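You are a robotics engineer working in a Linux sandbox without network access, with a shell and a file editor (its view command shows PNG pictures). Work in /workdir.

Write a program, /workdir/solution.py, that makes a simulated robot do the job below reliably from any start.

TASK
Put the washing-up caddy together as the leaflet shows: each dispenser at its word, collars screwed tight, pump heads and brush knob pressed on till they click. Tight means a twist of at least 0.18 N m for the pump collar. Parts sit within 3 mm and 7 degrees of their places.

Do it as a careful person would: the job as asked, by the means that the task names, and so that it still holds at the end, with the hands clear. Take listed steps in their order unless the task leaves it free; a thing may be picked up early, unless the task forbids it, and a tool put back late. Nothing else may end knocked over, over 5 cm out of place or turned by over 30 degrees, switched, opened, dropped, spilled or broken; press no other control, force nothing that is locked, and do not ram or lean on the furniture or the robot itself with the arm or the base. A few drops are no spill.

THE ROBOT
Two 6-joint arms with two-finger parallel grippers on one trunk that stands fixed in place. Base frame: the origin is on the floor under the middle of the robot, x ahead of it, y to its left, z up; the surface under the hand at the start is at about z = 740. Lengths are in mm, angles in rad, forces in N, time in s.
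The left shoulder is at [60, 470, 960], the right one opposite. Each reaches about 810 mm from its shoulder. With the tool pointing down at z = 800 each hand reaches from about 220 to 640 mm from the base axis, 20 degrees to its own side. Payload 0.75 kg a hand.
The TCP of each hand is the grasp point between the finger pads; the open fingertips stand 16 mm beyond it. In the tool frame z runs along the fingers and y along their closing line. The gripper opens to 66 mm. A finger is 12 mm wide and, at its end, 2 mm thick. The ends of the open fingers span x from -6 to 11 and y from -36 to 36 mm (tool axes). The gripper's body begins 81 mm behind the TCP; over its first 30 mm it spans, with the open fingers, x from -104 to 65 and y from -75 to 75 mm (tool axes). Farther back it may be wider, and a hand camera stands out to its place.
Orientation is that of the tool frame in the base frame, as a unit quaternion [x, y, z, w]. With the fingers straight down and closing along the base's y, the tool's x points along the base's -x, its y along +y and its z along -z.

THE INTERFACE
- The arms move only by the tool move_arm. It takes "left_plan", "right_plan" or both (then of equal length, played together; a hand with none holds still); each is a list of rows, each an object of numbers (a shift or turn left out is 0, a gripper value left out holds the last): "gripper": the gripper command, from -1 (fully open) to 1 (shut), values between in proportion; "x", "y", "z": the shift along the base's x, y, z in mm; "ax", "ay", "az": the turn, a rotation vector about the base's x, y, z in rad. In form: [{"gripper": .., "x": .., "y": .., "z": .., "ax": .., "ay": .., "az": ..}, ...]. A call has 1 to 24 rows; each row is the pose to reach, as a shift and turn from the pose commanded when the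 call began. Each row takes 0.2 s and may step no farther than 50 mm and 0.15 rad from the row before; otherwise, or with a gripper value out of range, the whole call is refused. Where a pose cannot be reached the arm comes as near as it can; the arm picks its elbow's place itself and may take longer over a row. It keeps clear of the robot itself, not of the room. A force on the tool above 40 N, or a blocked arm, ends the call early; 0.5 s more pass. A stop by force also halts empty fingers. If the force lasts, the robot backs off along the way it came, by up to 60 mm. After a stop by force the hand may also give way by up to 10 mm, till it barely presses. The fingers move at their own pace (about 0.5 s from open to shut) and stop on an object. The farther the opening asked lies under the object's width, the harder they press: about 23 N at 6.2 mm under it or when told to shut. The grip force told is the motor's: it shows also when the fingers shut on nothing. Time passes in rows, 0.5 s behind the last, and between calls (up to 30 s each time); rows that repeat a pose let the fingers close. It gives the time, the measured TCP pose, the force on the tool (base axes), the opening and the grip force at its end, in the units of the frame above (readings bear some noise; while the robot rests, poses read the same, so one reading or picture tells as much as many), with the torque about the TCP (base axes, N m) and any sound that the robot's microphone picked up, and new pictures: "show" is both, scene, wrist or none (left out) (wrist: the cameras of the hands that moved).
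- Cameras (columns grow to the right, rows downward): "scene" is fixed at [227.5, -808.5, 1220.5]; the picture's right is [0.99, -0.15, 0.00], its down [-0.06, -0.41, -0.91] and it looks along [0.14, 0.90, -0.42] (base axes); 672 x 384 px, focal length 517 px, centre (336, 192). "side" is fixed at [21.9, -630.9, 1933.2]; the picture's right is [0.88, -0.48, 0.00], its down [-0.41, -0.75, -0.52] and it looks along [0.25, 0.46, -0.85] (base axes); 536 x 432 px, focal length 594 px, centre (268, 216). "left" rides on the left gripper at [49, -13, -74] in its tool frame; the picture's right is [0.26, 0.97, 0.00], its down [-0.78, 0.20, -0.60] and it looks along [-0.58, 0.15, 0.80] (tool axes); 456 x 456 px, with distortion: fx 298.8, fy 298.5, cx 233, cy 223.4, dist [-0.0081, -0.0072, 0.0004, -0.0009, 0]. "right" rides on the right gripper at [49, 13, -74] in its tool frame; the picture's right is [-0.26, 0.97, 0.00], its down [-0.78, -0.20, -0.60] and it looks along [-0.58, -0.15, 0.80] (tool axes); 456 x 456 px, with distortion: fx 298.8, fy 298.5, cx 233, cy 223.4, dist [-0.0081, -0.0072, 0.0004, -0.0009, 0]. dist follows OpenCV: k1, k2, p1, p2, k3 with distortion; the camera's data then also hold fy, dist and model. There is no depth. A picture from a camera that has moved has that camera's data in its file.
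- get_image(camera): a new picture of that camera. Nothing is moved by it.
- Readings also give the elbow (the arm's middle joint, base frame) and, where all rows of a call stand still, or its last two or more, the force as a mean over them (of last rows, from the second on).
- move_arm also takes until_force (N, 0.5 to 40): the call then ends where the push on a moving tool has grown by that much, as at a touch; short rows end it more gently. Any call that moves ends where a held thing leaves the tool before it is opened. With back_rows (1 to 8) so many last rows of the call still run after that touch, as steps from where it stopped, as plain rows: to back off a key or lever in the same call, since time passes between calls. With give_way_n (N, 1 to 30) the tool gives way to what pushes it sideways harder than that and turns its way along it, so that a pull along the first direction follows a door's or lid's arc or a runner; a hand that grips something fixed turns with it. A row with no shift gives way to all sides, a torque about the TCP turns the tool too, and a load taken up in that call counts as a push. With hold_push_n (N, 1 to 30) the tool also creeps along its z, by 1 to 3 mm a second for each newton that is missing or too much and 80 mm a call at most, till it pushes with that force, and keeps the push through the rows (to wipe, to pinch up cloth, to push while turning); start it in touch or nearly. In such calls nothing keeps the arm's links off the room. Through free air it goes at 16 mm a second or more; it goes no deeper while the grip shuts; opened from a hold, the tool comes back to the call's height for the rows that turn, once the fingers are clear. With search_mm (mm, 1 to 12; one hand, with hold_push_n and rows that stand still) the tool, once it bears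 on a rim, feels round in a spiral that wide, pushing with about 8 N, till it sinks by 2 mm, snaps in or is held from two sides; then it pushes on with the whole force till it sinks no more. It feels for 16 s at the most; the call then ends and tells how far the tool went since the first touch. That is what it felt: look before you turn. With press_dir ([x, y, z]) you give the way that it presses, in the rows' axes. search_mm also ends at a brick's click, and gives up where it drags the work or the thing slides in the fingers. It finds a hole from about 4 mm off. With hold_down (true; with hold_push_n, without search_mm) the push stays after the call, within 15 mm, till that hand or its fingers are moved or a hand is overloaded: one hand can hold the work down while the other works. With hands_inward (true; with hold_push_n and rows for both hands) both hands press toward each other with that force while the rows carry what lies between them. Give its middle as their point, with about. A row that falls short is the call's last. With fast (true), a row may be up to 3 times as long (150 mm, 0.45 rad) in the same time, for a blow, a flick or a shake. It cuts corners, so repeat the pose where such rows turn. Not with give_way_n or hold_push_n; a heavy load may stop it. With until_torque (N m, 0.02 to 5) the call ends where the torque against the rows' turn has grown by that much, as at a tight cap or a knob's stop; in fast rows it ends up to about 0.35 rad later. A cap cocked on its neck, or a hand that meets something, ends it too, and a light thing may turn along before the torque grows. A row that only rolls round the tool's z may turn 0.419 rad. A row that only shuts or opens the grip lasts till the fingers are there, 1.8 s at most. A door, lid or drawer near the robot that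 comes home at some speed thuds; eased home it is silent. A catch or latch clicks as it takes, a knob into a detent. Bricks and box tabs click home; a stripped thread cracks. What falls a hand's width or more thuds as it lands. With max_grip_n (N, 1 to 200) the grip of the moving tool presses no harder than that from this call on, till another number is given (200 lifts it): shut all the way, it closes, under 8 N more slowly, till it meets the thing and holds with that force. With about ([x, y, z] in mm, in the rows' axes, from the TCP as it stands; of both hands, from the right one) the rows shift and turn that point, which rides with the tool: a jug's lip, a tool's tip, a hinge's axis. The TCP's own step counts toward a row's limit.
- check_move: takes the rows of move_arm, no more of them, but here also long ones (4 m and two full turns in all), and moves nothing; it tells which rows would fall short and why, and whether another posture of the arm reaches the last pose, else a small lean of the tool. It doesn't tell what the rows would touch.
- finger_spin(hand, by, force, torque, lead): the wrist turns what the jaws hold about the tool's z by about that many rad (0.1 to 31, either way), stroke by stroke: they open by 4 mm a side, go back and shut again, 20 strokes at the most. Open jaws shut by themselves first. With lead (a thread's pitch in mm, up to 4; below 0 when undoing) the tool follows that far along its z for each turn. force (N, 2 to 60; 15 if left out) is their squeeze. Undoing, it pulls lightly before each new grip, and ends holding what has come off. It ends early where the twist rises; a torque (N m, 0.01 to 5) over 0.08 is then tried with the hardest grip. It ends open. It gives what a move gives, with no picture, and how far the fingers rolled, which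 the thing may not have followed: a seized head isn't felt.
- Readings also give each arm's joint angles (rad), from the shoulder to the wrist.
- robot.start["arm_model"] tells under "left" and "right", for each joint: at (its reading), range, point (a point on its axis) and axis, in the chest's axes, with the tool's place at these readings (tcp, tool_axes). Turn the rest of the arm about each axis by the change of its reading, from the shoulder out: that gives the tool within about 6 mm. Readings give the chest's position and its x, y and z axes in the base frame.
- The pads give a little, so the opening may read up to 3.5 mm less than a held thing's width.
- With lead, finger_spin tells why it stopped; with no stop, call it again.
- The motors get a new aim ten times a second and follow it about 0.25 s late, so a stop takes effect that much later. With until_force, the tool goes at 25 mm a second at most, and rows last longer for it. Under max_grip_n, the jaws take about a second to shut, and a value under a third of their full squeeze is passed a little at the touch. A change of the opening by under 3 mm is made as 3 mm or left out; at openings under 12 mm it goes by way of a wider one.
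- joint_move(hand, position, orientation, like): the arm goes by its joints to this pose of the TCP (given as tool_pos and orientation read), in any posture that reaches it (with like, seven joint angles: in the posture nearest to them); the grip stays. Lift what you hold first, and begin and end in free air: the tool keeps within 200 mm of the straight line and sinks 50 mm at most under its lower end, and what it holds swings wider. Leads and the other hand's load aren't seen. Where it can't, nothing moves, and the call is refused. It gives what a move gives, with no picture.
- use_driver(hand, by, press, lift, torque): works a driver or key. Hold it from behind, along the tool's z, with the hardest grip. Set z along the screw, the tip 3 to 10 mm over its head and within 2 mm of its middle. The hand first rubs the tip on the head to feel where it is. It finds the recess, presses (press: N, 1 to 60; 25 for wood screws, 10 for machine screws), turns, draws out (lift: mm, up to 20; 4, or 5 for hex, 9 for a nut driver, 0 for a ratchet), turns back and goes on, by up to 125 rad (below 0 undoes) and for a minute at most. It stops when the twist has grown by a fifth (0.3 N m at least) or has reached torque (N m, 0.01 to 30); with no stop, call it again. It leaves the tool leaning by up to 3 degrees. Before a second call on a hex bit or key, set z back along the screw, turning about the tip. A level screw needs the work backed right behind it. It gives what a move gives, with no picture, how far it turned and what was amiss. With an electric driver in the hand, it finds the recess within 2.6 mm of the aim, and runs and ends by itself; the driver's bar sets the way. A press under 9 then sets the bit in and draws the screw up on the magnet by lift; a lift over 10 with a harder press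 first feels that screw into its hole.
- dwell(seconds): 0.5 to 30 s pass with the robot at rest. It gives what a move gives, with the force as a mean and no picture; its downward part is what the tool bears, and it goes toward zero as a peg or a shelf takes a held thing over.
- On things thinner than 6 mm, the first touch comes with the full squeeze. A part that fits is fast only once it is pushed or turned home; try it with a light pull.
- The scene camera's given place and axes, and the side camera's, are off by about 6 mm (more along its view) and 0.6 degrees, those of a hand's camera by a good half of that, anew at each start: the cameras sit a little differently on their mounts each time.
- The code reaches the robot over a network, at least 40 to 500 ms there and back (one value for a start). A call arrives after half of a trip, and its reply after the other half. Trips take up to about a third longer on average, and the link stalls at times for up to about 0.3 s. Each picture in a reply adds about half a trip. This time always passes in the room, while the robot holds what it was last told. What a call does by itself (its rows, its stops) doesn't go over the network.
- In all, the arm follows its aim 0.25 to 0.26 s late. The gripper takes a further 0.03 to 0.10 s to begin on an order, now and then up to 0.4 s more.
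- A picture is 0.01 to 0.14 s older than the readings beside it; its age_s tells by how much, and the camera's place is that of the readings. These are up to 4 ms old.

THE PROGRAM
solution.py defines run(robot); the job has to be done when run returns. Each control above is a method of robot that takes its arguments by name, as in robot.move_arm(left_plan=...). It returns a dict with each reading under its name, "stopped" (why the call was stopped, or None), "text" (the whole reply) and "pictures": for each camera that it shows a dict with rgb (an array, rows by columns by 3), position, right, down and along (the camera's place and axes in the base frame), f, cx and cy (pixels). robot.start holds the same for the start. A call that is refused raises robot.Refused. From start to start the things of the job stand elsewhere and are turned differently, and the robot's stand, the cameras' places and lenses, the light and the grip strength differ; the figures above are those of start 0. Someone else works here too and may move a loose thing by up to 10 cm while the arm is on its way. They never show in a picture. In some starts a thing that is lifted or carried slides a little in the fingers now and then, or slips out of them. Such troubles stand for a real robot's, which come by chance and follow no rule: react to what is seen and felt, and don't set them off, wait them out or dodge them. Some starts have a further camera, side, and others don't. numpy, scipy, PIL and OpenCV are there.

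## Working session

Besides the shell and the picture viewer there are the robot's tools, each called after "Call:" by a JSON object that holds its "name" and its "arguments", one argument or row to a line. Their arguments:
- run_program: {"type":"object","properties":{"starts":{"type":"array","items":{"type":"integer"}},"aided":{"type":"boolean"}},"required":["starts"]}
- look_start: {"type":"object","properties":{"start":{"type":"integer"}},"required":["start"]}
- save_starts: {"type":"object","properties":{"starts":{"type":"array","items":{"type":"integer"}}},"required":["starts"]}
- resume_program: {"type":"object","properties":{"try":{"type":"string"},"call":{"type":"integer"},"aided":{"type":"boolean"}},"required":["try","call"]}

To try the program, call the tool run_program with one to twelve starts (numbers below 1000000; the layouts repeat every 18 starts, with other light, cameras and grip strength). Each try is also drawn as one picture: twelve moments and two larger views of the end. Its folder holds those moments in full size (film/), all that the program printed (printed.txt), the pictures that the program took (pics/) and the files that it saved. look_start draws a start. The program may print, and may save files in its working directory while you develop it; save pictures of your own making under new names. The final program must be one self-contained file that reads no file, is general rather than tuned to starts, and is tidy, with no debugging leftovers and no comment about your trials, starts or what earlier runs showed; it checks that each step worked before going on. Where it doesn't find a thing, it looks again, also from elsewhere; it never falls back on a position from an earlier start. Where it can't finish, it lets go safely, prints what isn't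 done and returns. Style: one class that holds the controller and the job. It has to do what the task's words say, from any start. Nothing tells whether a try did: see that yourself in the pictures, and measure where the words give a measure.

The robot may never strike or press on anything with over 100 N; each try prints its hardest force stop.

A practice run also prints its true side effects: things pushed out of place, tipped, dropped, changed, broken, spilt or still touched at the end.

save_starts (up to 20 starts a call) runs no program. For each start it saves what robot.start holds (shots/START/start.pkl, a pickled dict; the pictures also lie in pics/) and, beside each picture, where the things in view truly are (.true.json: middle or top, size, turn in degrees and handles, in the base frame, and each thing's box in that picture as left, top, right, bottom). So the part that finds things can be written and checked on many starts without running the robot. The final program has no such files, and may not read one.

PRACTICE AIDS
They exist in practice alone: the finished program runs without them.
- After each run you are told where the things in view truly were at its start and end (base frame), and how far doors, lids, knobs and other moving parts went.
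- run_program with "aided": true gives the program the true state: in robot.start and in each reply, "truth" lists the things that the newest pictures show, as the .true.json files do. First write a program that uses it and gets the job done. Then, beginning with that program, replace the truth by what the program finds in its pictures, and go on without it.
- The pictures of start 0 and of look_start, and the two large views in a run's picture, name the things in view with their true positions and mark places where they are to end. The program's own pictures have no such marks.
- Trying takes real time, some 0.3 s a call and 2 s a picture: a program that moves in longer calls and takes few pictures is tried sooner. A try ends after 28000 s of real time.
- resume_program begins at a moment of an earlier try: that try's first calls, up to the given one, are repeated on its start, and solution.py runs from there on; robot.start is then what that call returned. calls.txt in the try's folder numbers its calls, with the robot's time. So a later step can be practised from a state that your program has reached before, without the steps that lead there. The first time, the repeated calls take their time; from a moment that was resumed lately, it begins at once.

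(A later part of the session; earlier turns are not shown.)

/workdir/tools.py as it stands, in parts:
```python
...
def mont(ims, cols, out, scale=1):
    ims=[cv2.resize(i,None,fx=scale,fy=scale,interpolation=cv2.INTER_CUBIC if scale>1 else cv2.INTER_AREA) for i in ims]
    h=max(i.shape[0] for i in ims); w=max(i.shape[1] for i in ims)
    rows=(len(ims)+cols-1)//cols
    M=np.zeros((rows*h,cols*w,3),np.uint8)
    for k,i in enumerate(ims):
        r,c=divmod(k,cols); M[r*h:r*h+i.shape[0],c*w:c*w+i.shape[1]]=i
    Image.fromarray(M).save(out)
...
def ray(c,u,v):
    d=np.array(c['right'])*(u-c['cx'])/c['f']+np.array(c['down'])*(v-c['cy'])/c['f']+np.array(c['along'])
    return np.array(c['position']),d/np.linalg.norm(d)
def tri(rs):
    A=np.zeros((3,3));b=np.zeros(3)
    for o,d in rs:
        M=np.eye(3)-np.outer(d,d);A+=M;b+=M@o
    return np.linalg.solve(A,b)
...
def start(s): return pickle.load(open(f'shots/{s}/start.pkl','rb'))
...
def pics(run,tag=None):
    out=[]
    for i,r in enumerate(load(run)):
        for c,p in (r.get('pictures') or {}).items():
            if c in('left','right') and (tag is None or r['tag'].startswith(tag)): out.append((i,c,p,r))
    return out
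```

View /workdir/v/a.png

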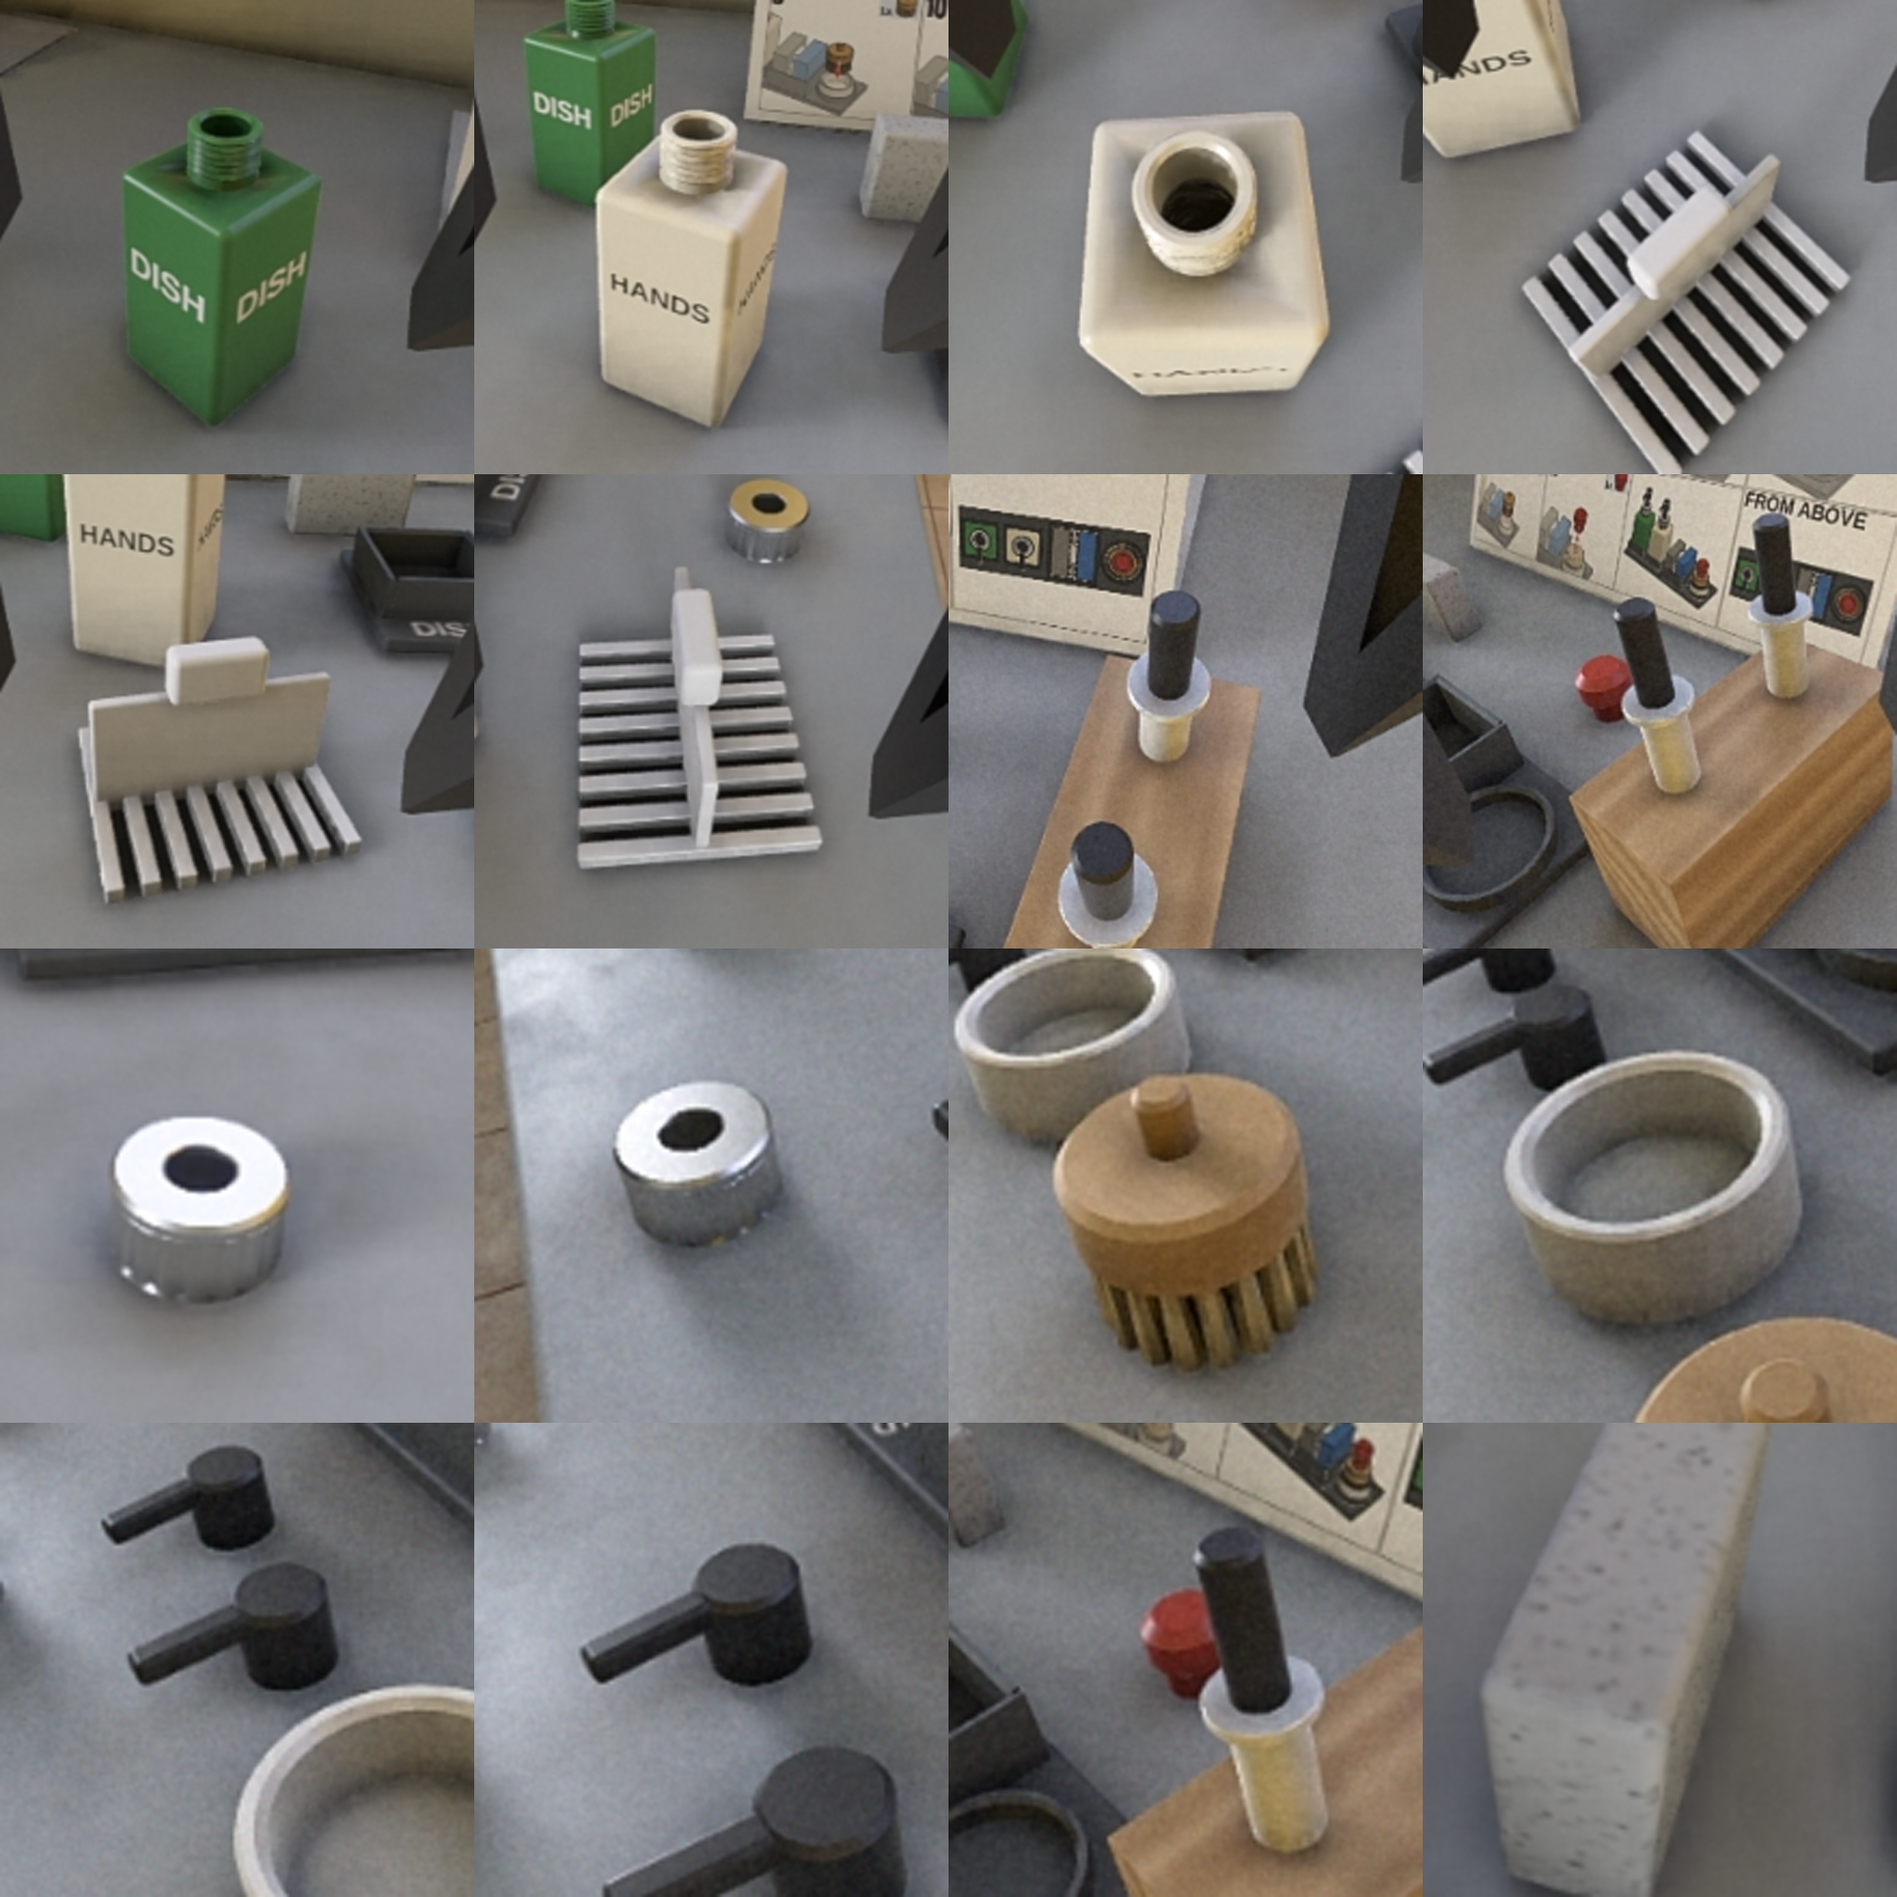

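View /workdir/v/b.png

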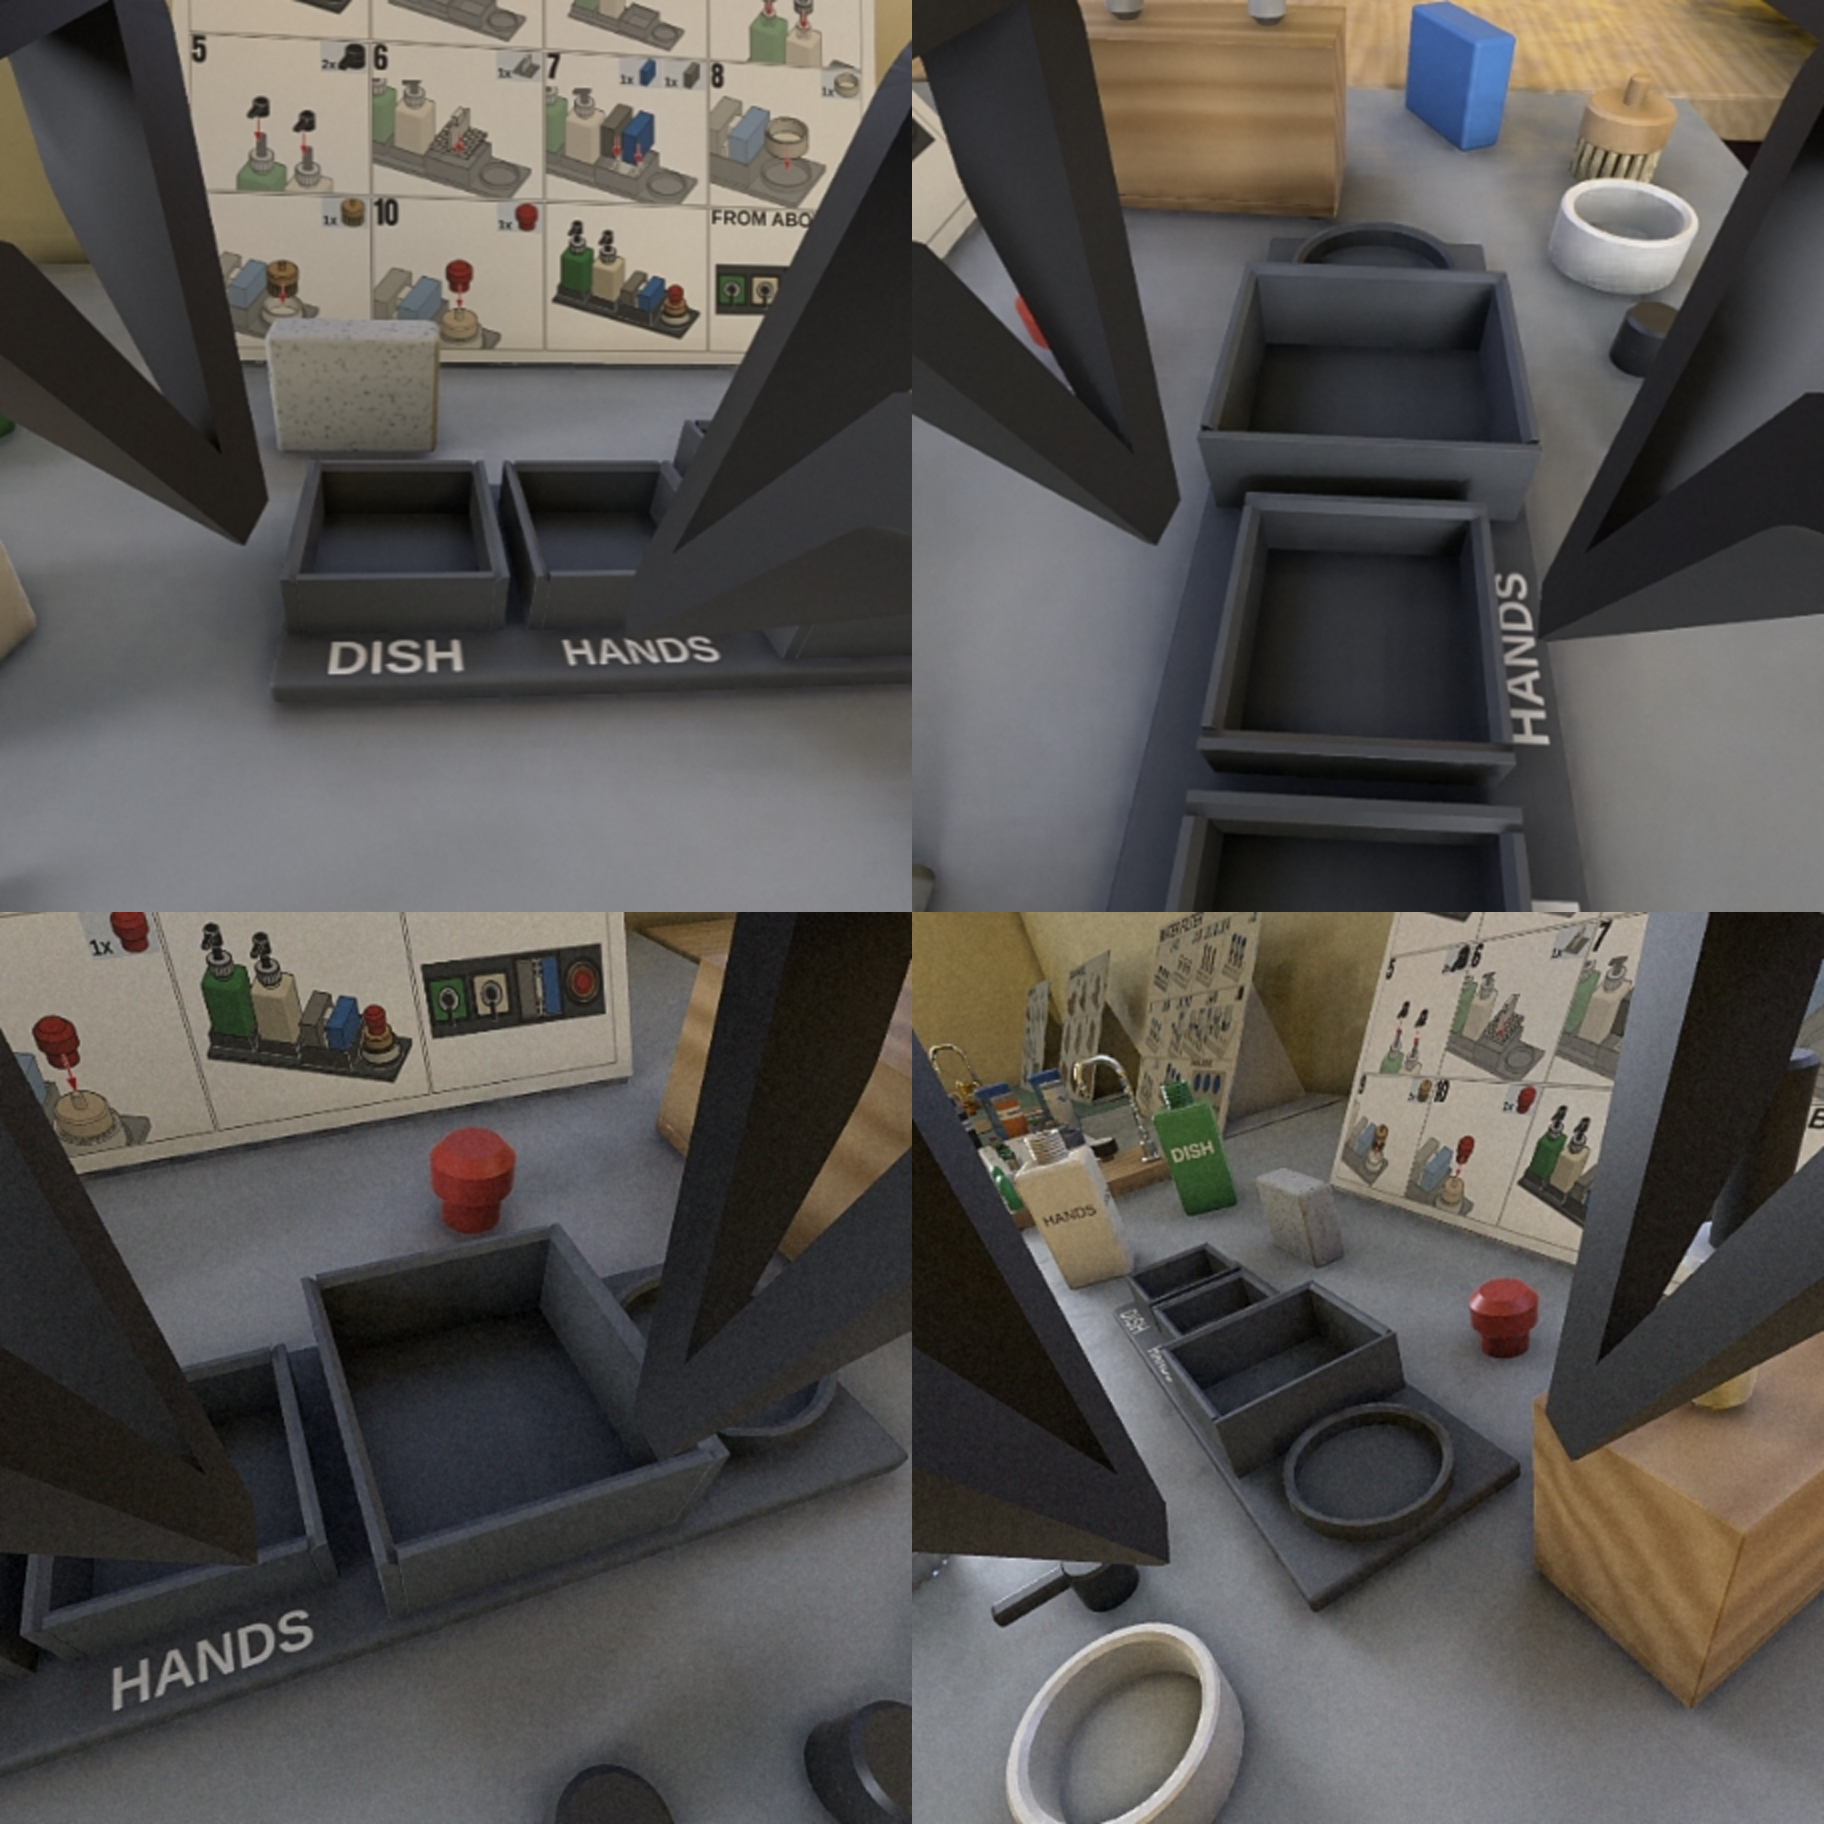

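```bash
cd /workdir; python3 -c "
from tools import *
P=pics('005_start7')
print([(P[k][3][P[k][1]+'_grip_width']) for k in range(2,14)])
def grid(im,s=2):
    im=cv2.resize((255*(im/255.)**0.6).astype(np.uint8),None,fx=s,fy=s,interpolation=cv2.INTER_CUBIC)
    for k in range(0,456,50):
        for j in range(0,456,50): cv2.drawMarker(im,(int((k+.5)*s-.5),int((j+.5)*s-.5)),(255,0,0),cv2.MARKER_CROSS,7)
        cv2.putText(im,str(k),(k*s+2,12),0,0.45,(255,0,0));cv2.putText(im,str(k),(2,k*s-2),0,0.45,(255,0,0))
    return im
mont([grid(P[k][2]['rgb']) for k in (8,10,11,12)],2,'v/a.png')
mont([start(10)['pictures']['scene']['rgb'][0:125,250:400],start(6)['pictures']['scene']['rgb'][20:170,280:430],start(2)['pictures']['scene']['rgb'][40:190,280:430]],3,'v/b.png',4)
"
```

```text
[66.0, 49.9, 33.0, 16.9, 0.0, 66.0, 66.0, 49.9, 33.0, 16.1, 0.0, 66.0]
```

View /workdir/v/a.png

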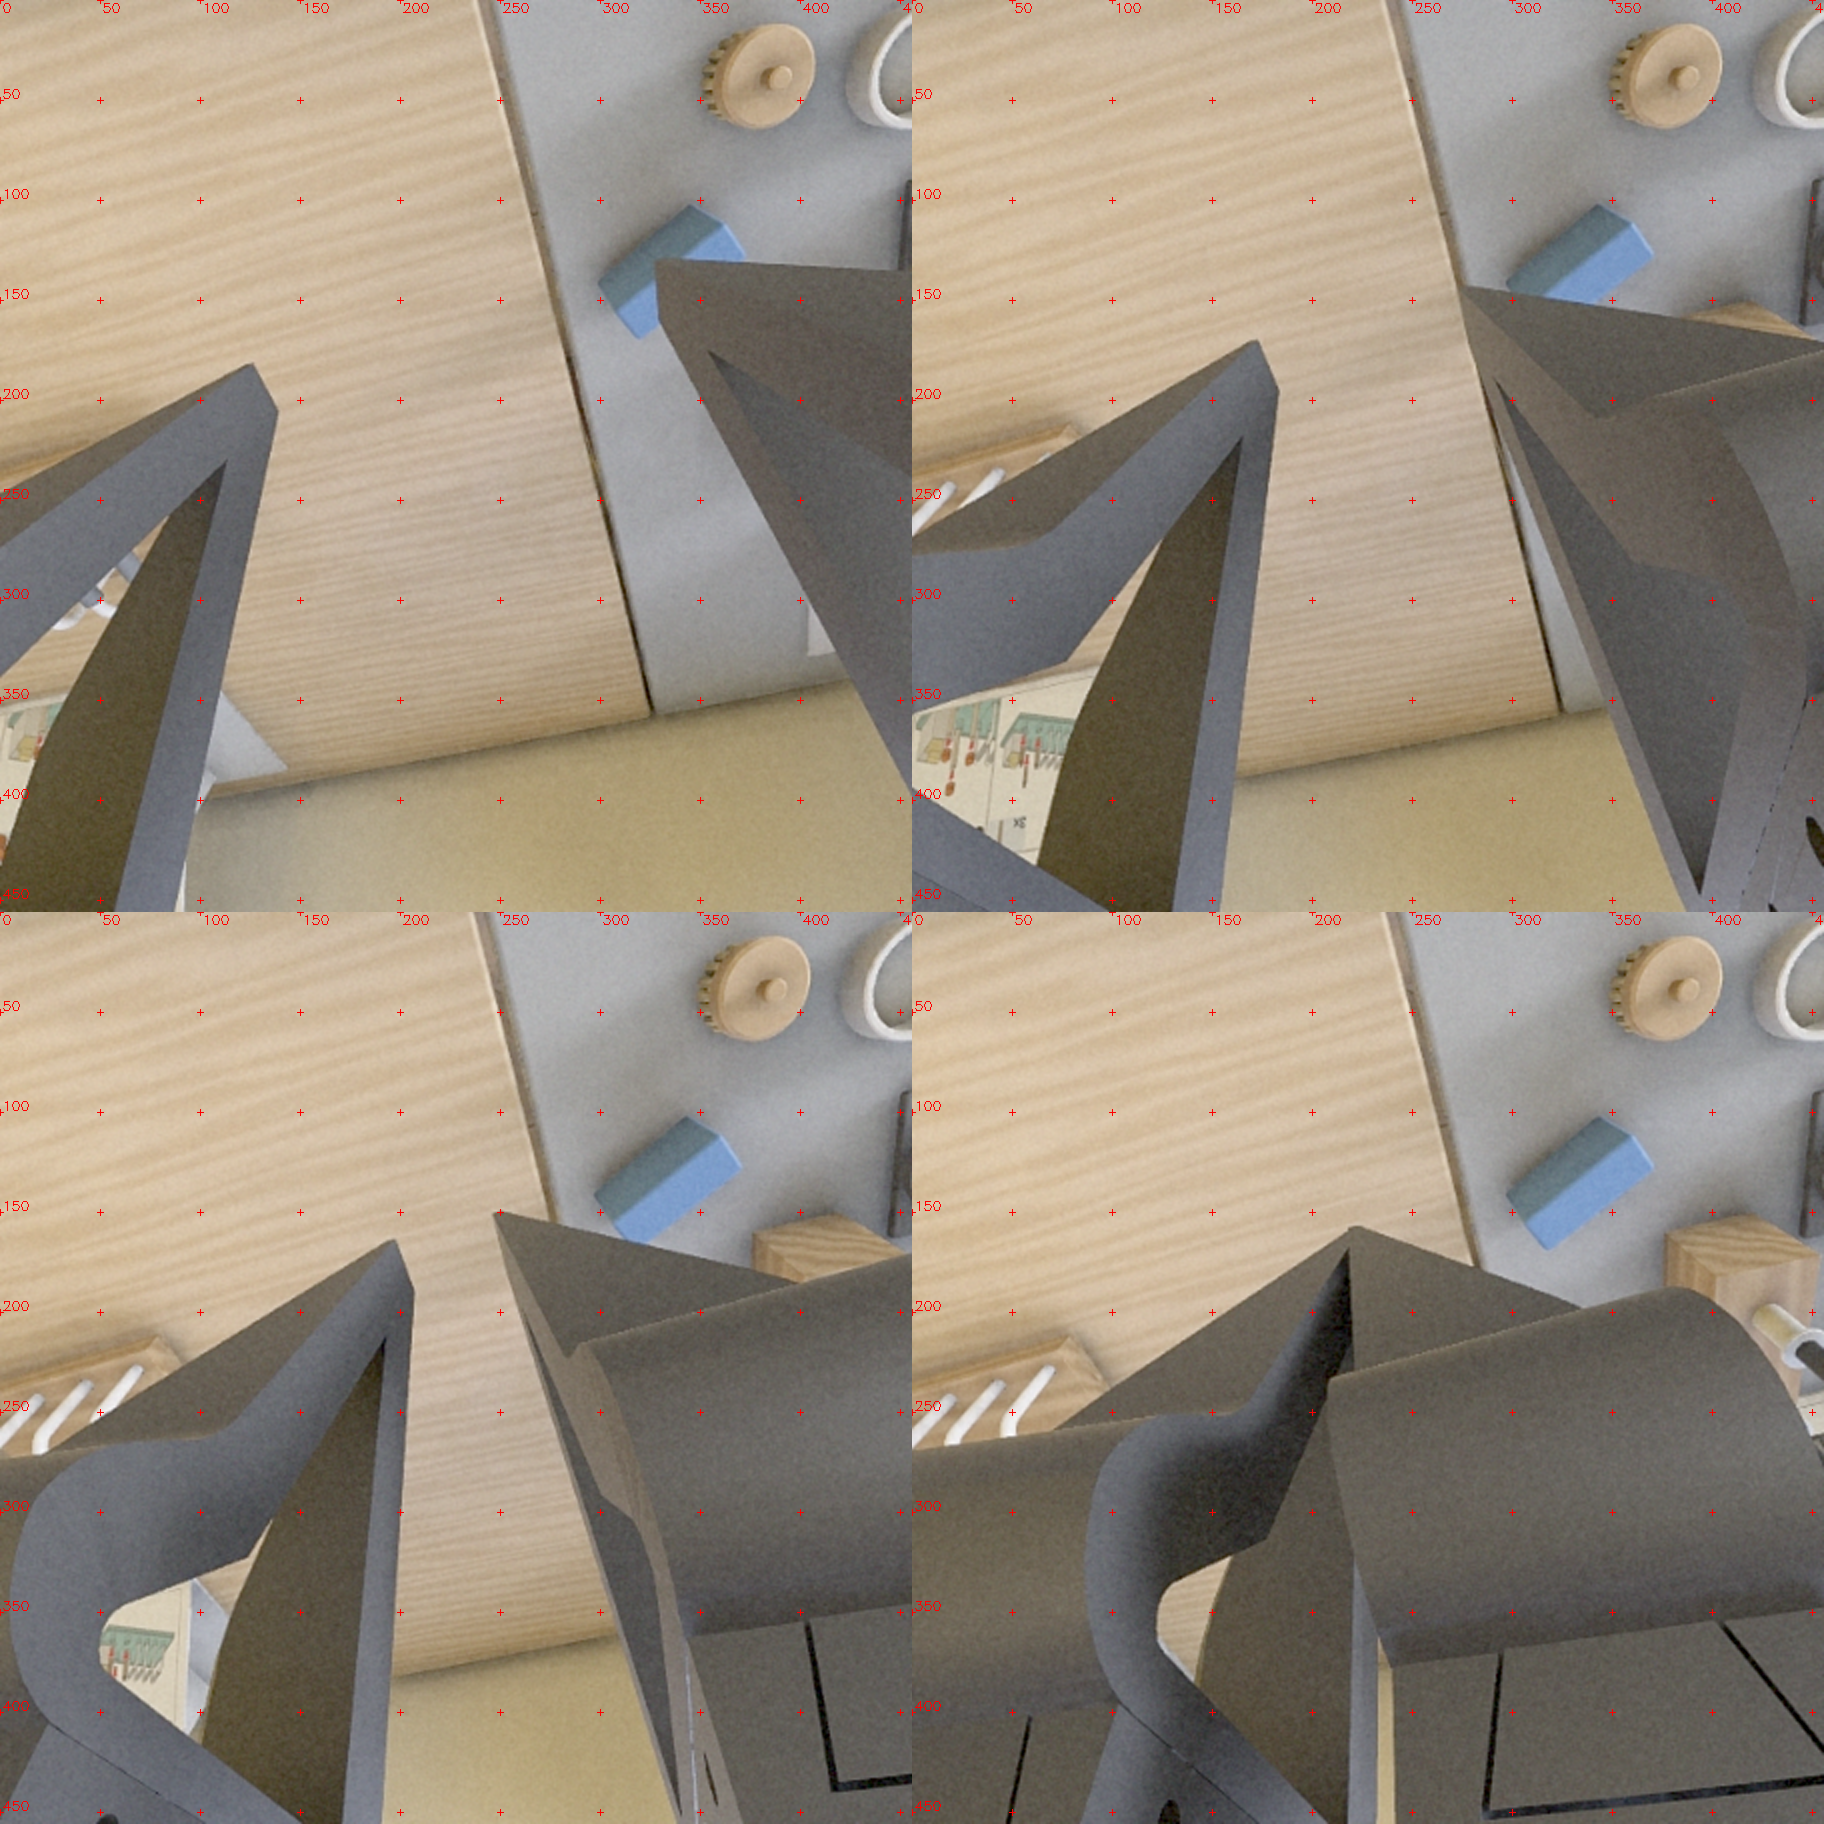

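View /workdir/v/b.png

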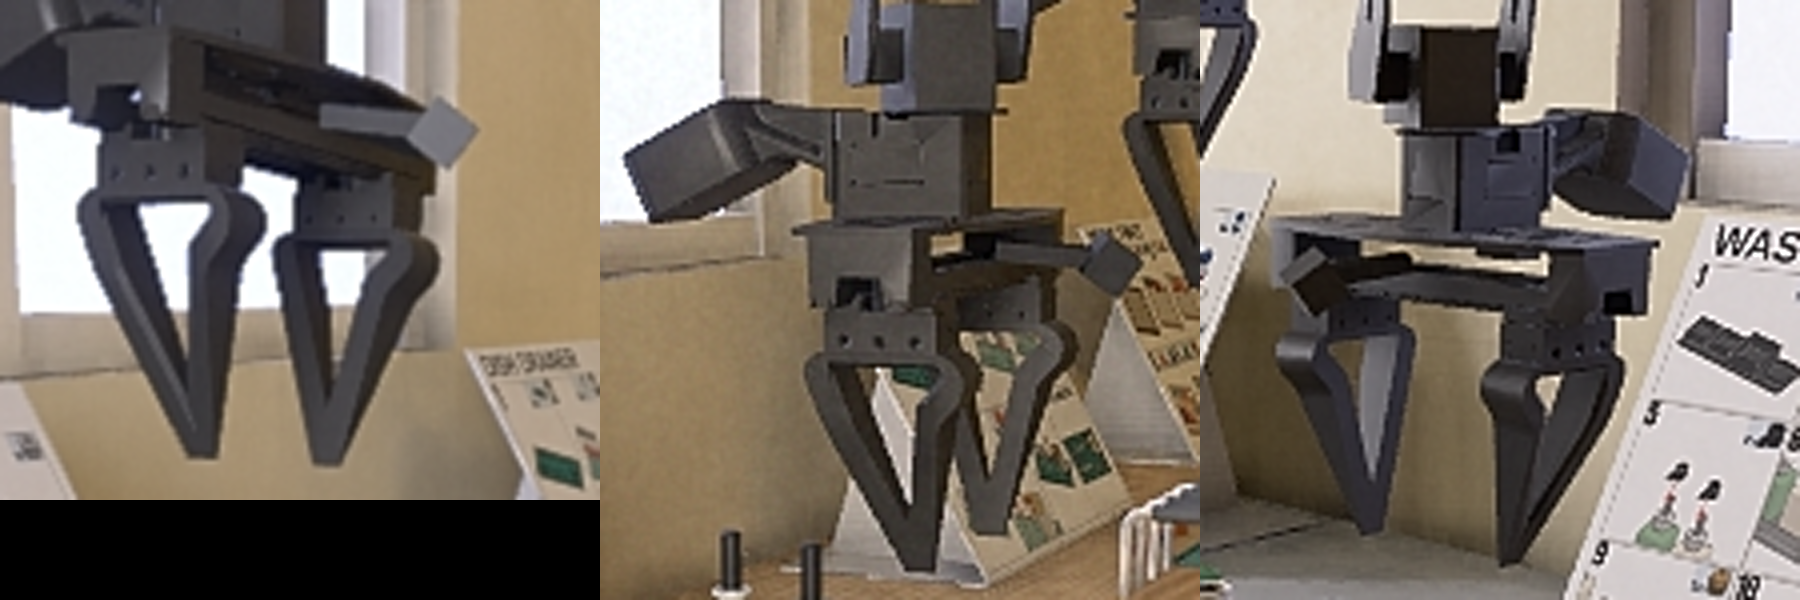

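```bash
cd /workdir; python3 -c "
from tools import *
from kin import *
np.set_printoptions(precision=4,suppress=True,linewidth=200)
for s in (0,7,12,17,3):
  S=start(s)
  for h in('left','right'):
    p=S['pictures'][h]; R=Rot.from_quat(S[h+'_orientation']).as_matrix()
    print(s,h,R.T@(p['position']-S[h+'_tool_pos']),R.T@p['right'],R.T@p['along'],p['f'],p['fy'],p['cx'],p['cy'],p['dist'],p['rgb'].shape)
S=start(7);h='right';p=S['pictures'][h]; R=Rot.from_quat(S[h+'_orientation']).as_matrix()
c=dict(position=R.T@(p['position']-S[h+'_tool_pos']),right=R.T@p['right'],down=R.T@p['down'],along=R.T@p['along'],f=p['f'],cx=p['cx'],cy=p['cy'])
def T(obs):
    rs=[]
    for w,sd,u,v in obs:
        o,d=ray(c,u,v); o=o-[0,sd*w/2,0]; rs.append((o*[1,sd,1],d*[1,sd,1]))
    return tri(rs)
print('tipnear L',T([(66,-1,126,182),(33,-1,172,170),(16.1,-1,197,164),(0,-1,221,157)]))
print('tipnear R',T([(66,1,328,130),(33,1,274,142),(16.1,1,247,150),(0,1,221,157)]))
print('tipfar L',T([(66,-1,139,206),(33,-1,183,195),(16.1,-1,207,189)]))
print('notch L',T([(66,-1,113,231),(33,-1,165,218),(16.1,-1,192,212)]))
print('kink L',T([(33,-1,63,270),(16.1,-1,106,262),(0,-1,168,250)]))
print('kink R',T([(33,1,345,209),(16.1,1,285,221)]))
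print('bulge R',T([(0,1,209,233),(16.1,1,290,215)]))
def ony(w,sd,u,v,y):
    o,d=ray(c,u,v); y=sd*(w/2+y); P=o+d*(y-o[1])/d[1]; return P
for a in [(66,-1,92,456,0),(33,-1,155,456,0),(66,1,456,396,0),(66,-1,0,273,0),(16.1,-1,60,268,0),(16.1,-1,12,305,0),(16.1,-1,5,350,0),(16.1,-1,24,406,0),(66,-1,139,206,0),(66,-1,126,182,0)]: print(a,ony(*a))
"

```

```text
0 left [ 49.8587 -13.5601 -73.6456] [0.2547 0.9671 0.0006] [-0.577   0.1515  0.8026] 298.8 298.5 233.0 223.4 [-0.0081 -0.0072  0.0004 -0.0009  0.    ] (456, 456, 3)
0 right [ 47.8664  12.6919 -74.2806] [-0.257   0.9665  0.0018] [-0.5761 -0.1546  0.8027] 298.8 298.5 233.0 223.4 [-0.0081 -0.0072  0.0004 -0.0009  0.    ] (456, 456, 3)
7 left [ 47.0369 -12.604  -73.4813] [ 0.2544  0.9671 -0.0004] [-0.5764  0.1519  0.8029] 298.8 298.5 233.0 223.4 [-0.0081 -0.0072  0.0004 -0.0009  0.    ] (456, 456, 3)
7 right [ 49.1119  13.6501 -74.4055] [-0.2591  0.9659 -0.0011] [-0.5751 -0.1534  0.8036] 298.8 298.5 233.0 223.4 [-0.0081 -0.0072  0.0004 -0.0009  0.    ] (456, 456, 3)
12 left [ 49.76   -12.9121 -73.6677] [0.256  0.9667 0.0007] [-0.5766  0.1521  0.8028] 298.8 298.5 233.0 223.4 [-0.0081 -0.0072  0.0004 -0.0009  0.    ] (456, 456, 3)
12 right [ 48.2702  12.4513 -74.3439] [-0.2567  0.9666  0.0016] [-0.5765 -0.1544  0.8023] 298.8 298.5 233.0 223.4 [-0.0081 -0.0072  0.0004 -0.0009  0.    ] (456, 456, 3)
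17 left [ 49.2612 -14.1011 -73.8708] [ 0.2571  0.9664 -0.0008] [-0.5765  0.1539  0.8025] 298.8 298.5 233.0 223.4 [-0.0081 -0.0072  0.0004 -0.0009  0.    ] (456, 456, 3)
17 right [ 48.1417  12.5041 -74.1251] [-0.2554  0.9668 -0.0013] [-0.5783 -0.1517  0.8016] 298.8 298.5 233.0 223.4 [-0.0081 -0.0072  0.0004 -0.0009  0.    ] (456, 456, 3)
3 left [ 49.4278 -14.5729 -73.4791] [0.257  0.9663 0.0011] [-0.5753  0.1522  0.8037] 298.8 298.5 233.0 223.4 [-0.0081 -0.0072  0.0004 -0.0009  0.    ] (456, 456, 3)
3 right [ 47.6169  12.9    -74.1326] [-0.2563  0.9665  0.0021] [-0.5753 -0.1543  0.8032] 298.8 298.5 233.0 223.4 [-0.0081 -0.0072  0.0004 -0.0009  0.    ] (456, 456, 3)
tipnear L [11.9821  0.1049 13.6958]
tipnear R [12.5026  0.2101 13.3104]
tipfar L [ 2.5196 -0.2328 13.0611]
notch L [ 5.7326  1.8157 -4.2685]
kink L [ 25.3583   2.1862 -43.8402]
kink R [ 22.5754   6.3073 -39.5508]
bulge R [ 32.0506   6.6392 -51.2419]
(66, -1, 92, 456, 0) [-14.7848 -33.     -53.8029]
(33, -1, 155, 456, 0) [ -9.8893 -16.5    -56.3282]
(66, 1, 456, 396, 0) [ -3.5728  33.     -54.5302]
(66, -1, 0, 273, 0) [ 24.2346 -33.     -39.4291]
(16.1, -1, 60, 268, 0) [ 33.3289  -8.05   -53.5322]
(16.1, -1, 12, 305, 0) [ 35.1398  -8.05   -59.3433]
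(16.1, -1, 5, 350, 0) [ 33.4552  -8.05   -62.1621]
(16.1, -1, 24, 406, 0) [ 29.4172  -8.05   -64.409 ]
(66, -1, 139, 206, 0) [  2.1108 -33.      13.4971]
(66, -1, 126, 182, 0) [ 11.9351 -33.      13.524 ]
```

```bash
cd /workdir; python3 -c "
from tools import *
ims=[]
for h,u,v in(('right',120,200),('right',340,150),('left',120,150),('left',340,200)):
  for s in (0,1,2,3,7,12,17,8):
    im=cv2.resize(start(s)['pictures'][h]['rgb'][v-40:v+40,u-40:u+40],None,fx=3,fy=3,interpolation=cv2.INTER_CUBIC).copy()
    for k in range(0,240,30):
        for j in range(0,240,30): im[j:j+2,k:k+2]=(255,0,0)
    ims.append(im)
mont(ims,8,'v/a.png')
for s in range(18):
    S=start(s); print(s,[(h,p['f'],p['cx'],p['cy'],p['rgb'].shape[:2]) for h,p in S['pictures'].items()],S['left_grip_width']) if s%4==0 else 0
"

```

```text
0 [('scene', 517.4, 336.0, 192.0, (384, 672)), ('right', 298.8, 233.0, 223.4, (456, 456)), ('left', 298.8, 233.0, 223.4, (456, 456)), ('side', 593.5, 268.0, 216.0, (432, 536))] 65.9
4 [('scene', 527.5, 336.0, 192.0, (384, 672)), ('right', 298.8, 233.0, 223.4, (456, 456)), ('left', 298.8, 233.0, 223.4, (456, 456)), ('side', 507.0, 268.0, 216.0, (432, 536))] 66.0
8 [('scene', 527.5, 336.0, 192.0, (384, 672)), ('right', 298.8, 233.0, 223.4, (456, 456)), ('left', 298.8, 233.0, 223.4, (456, 456)), ('side', 482.7, 268.0, 216.0, (432, 536))] 65.9
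12 [('scene', 527.5, 336.0, 192.0, (384, 672)), ('right', 298.8, 233.0, 223.4, (456, 456)), ('left', 298.8, 233.0, 223.4, (456, 456)), ('side', 593.5, 268.0, 216.0, (432, 536))] 66.0
16 [('scene', 527.5, 336.0, 192.0, (384, 672)), ('right', 298.8, 233.0, 223.4, (456, 456)), ('left', 298.8, 233.0, 223.4, (456, 456)), ('side', 593.5, 268.0, 216.0, (432, 536))] 66.0
```

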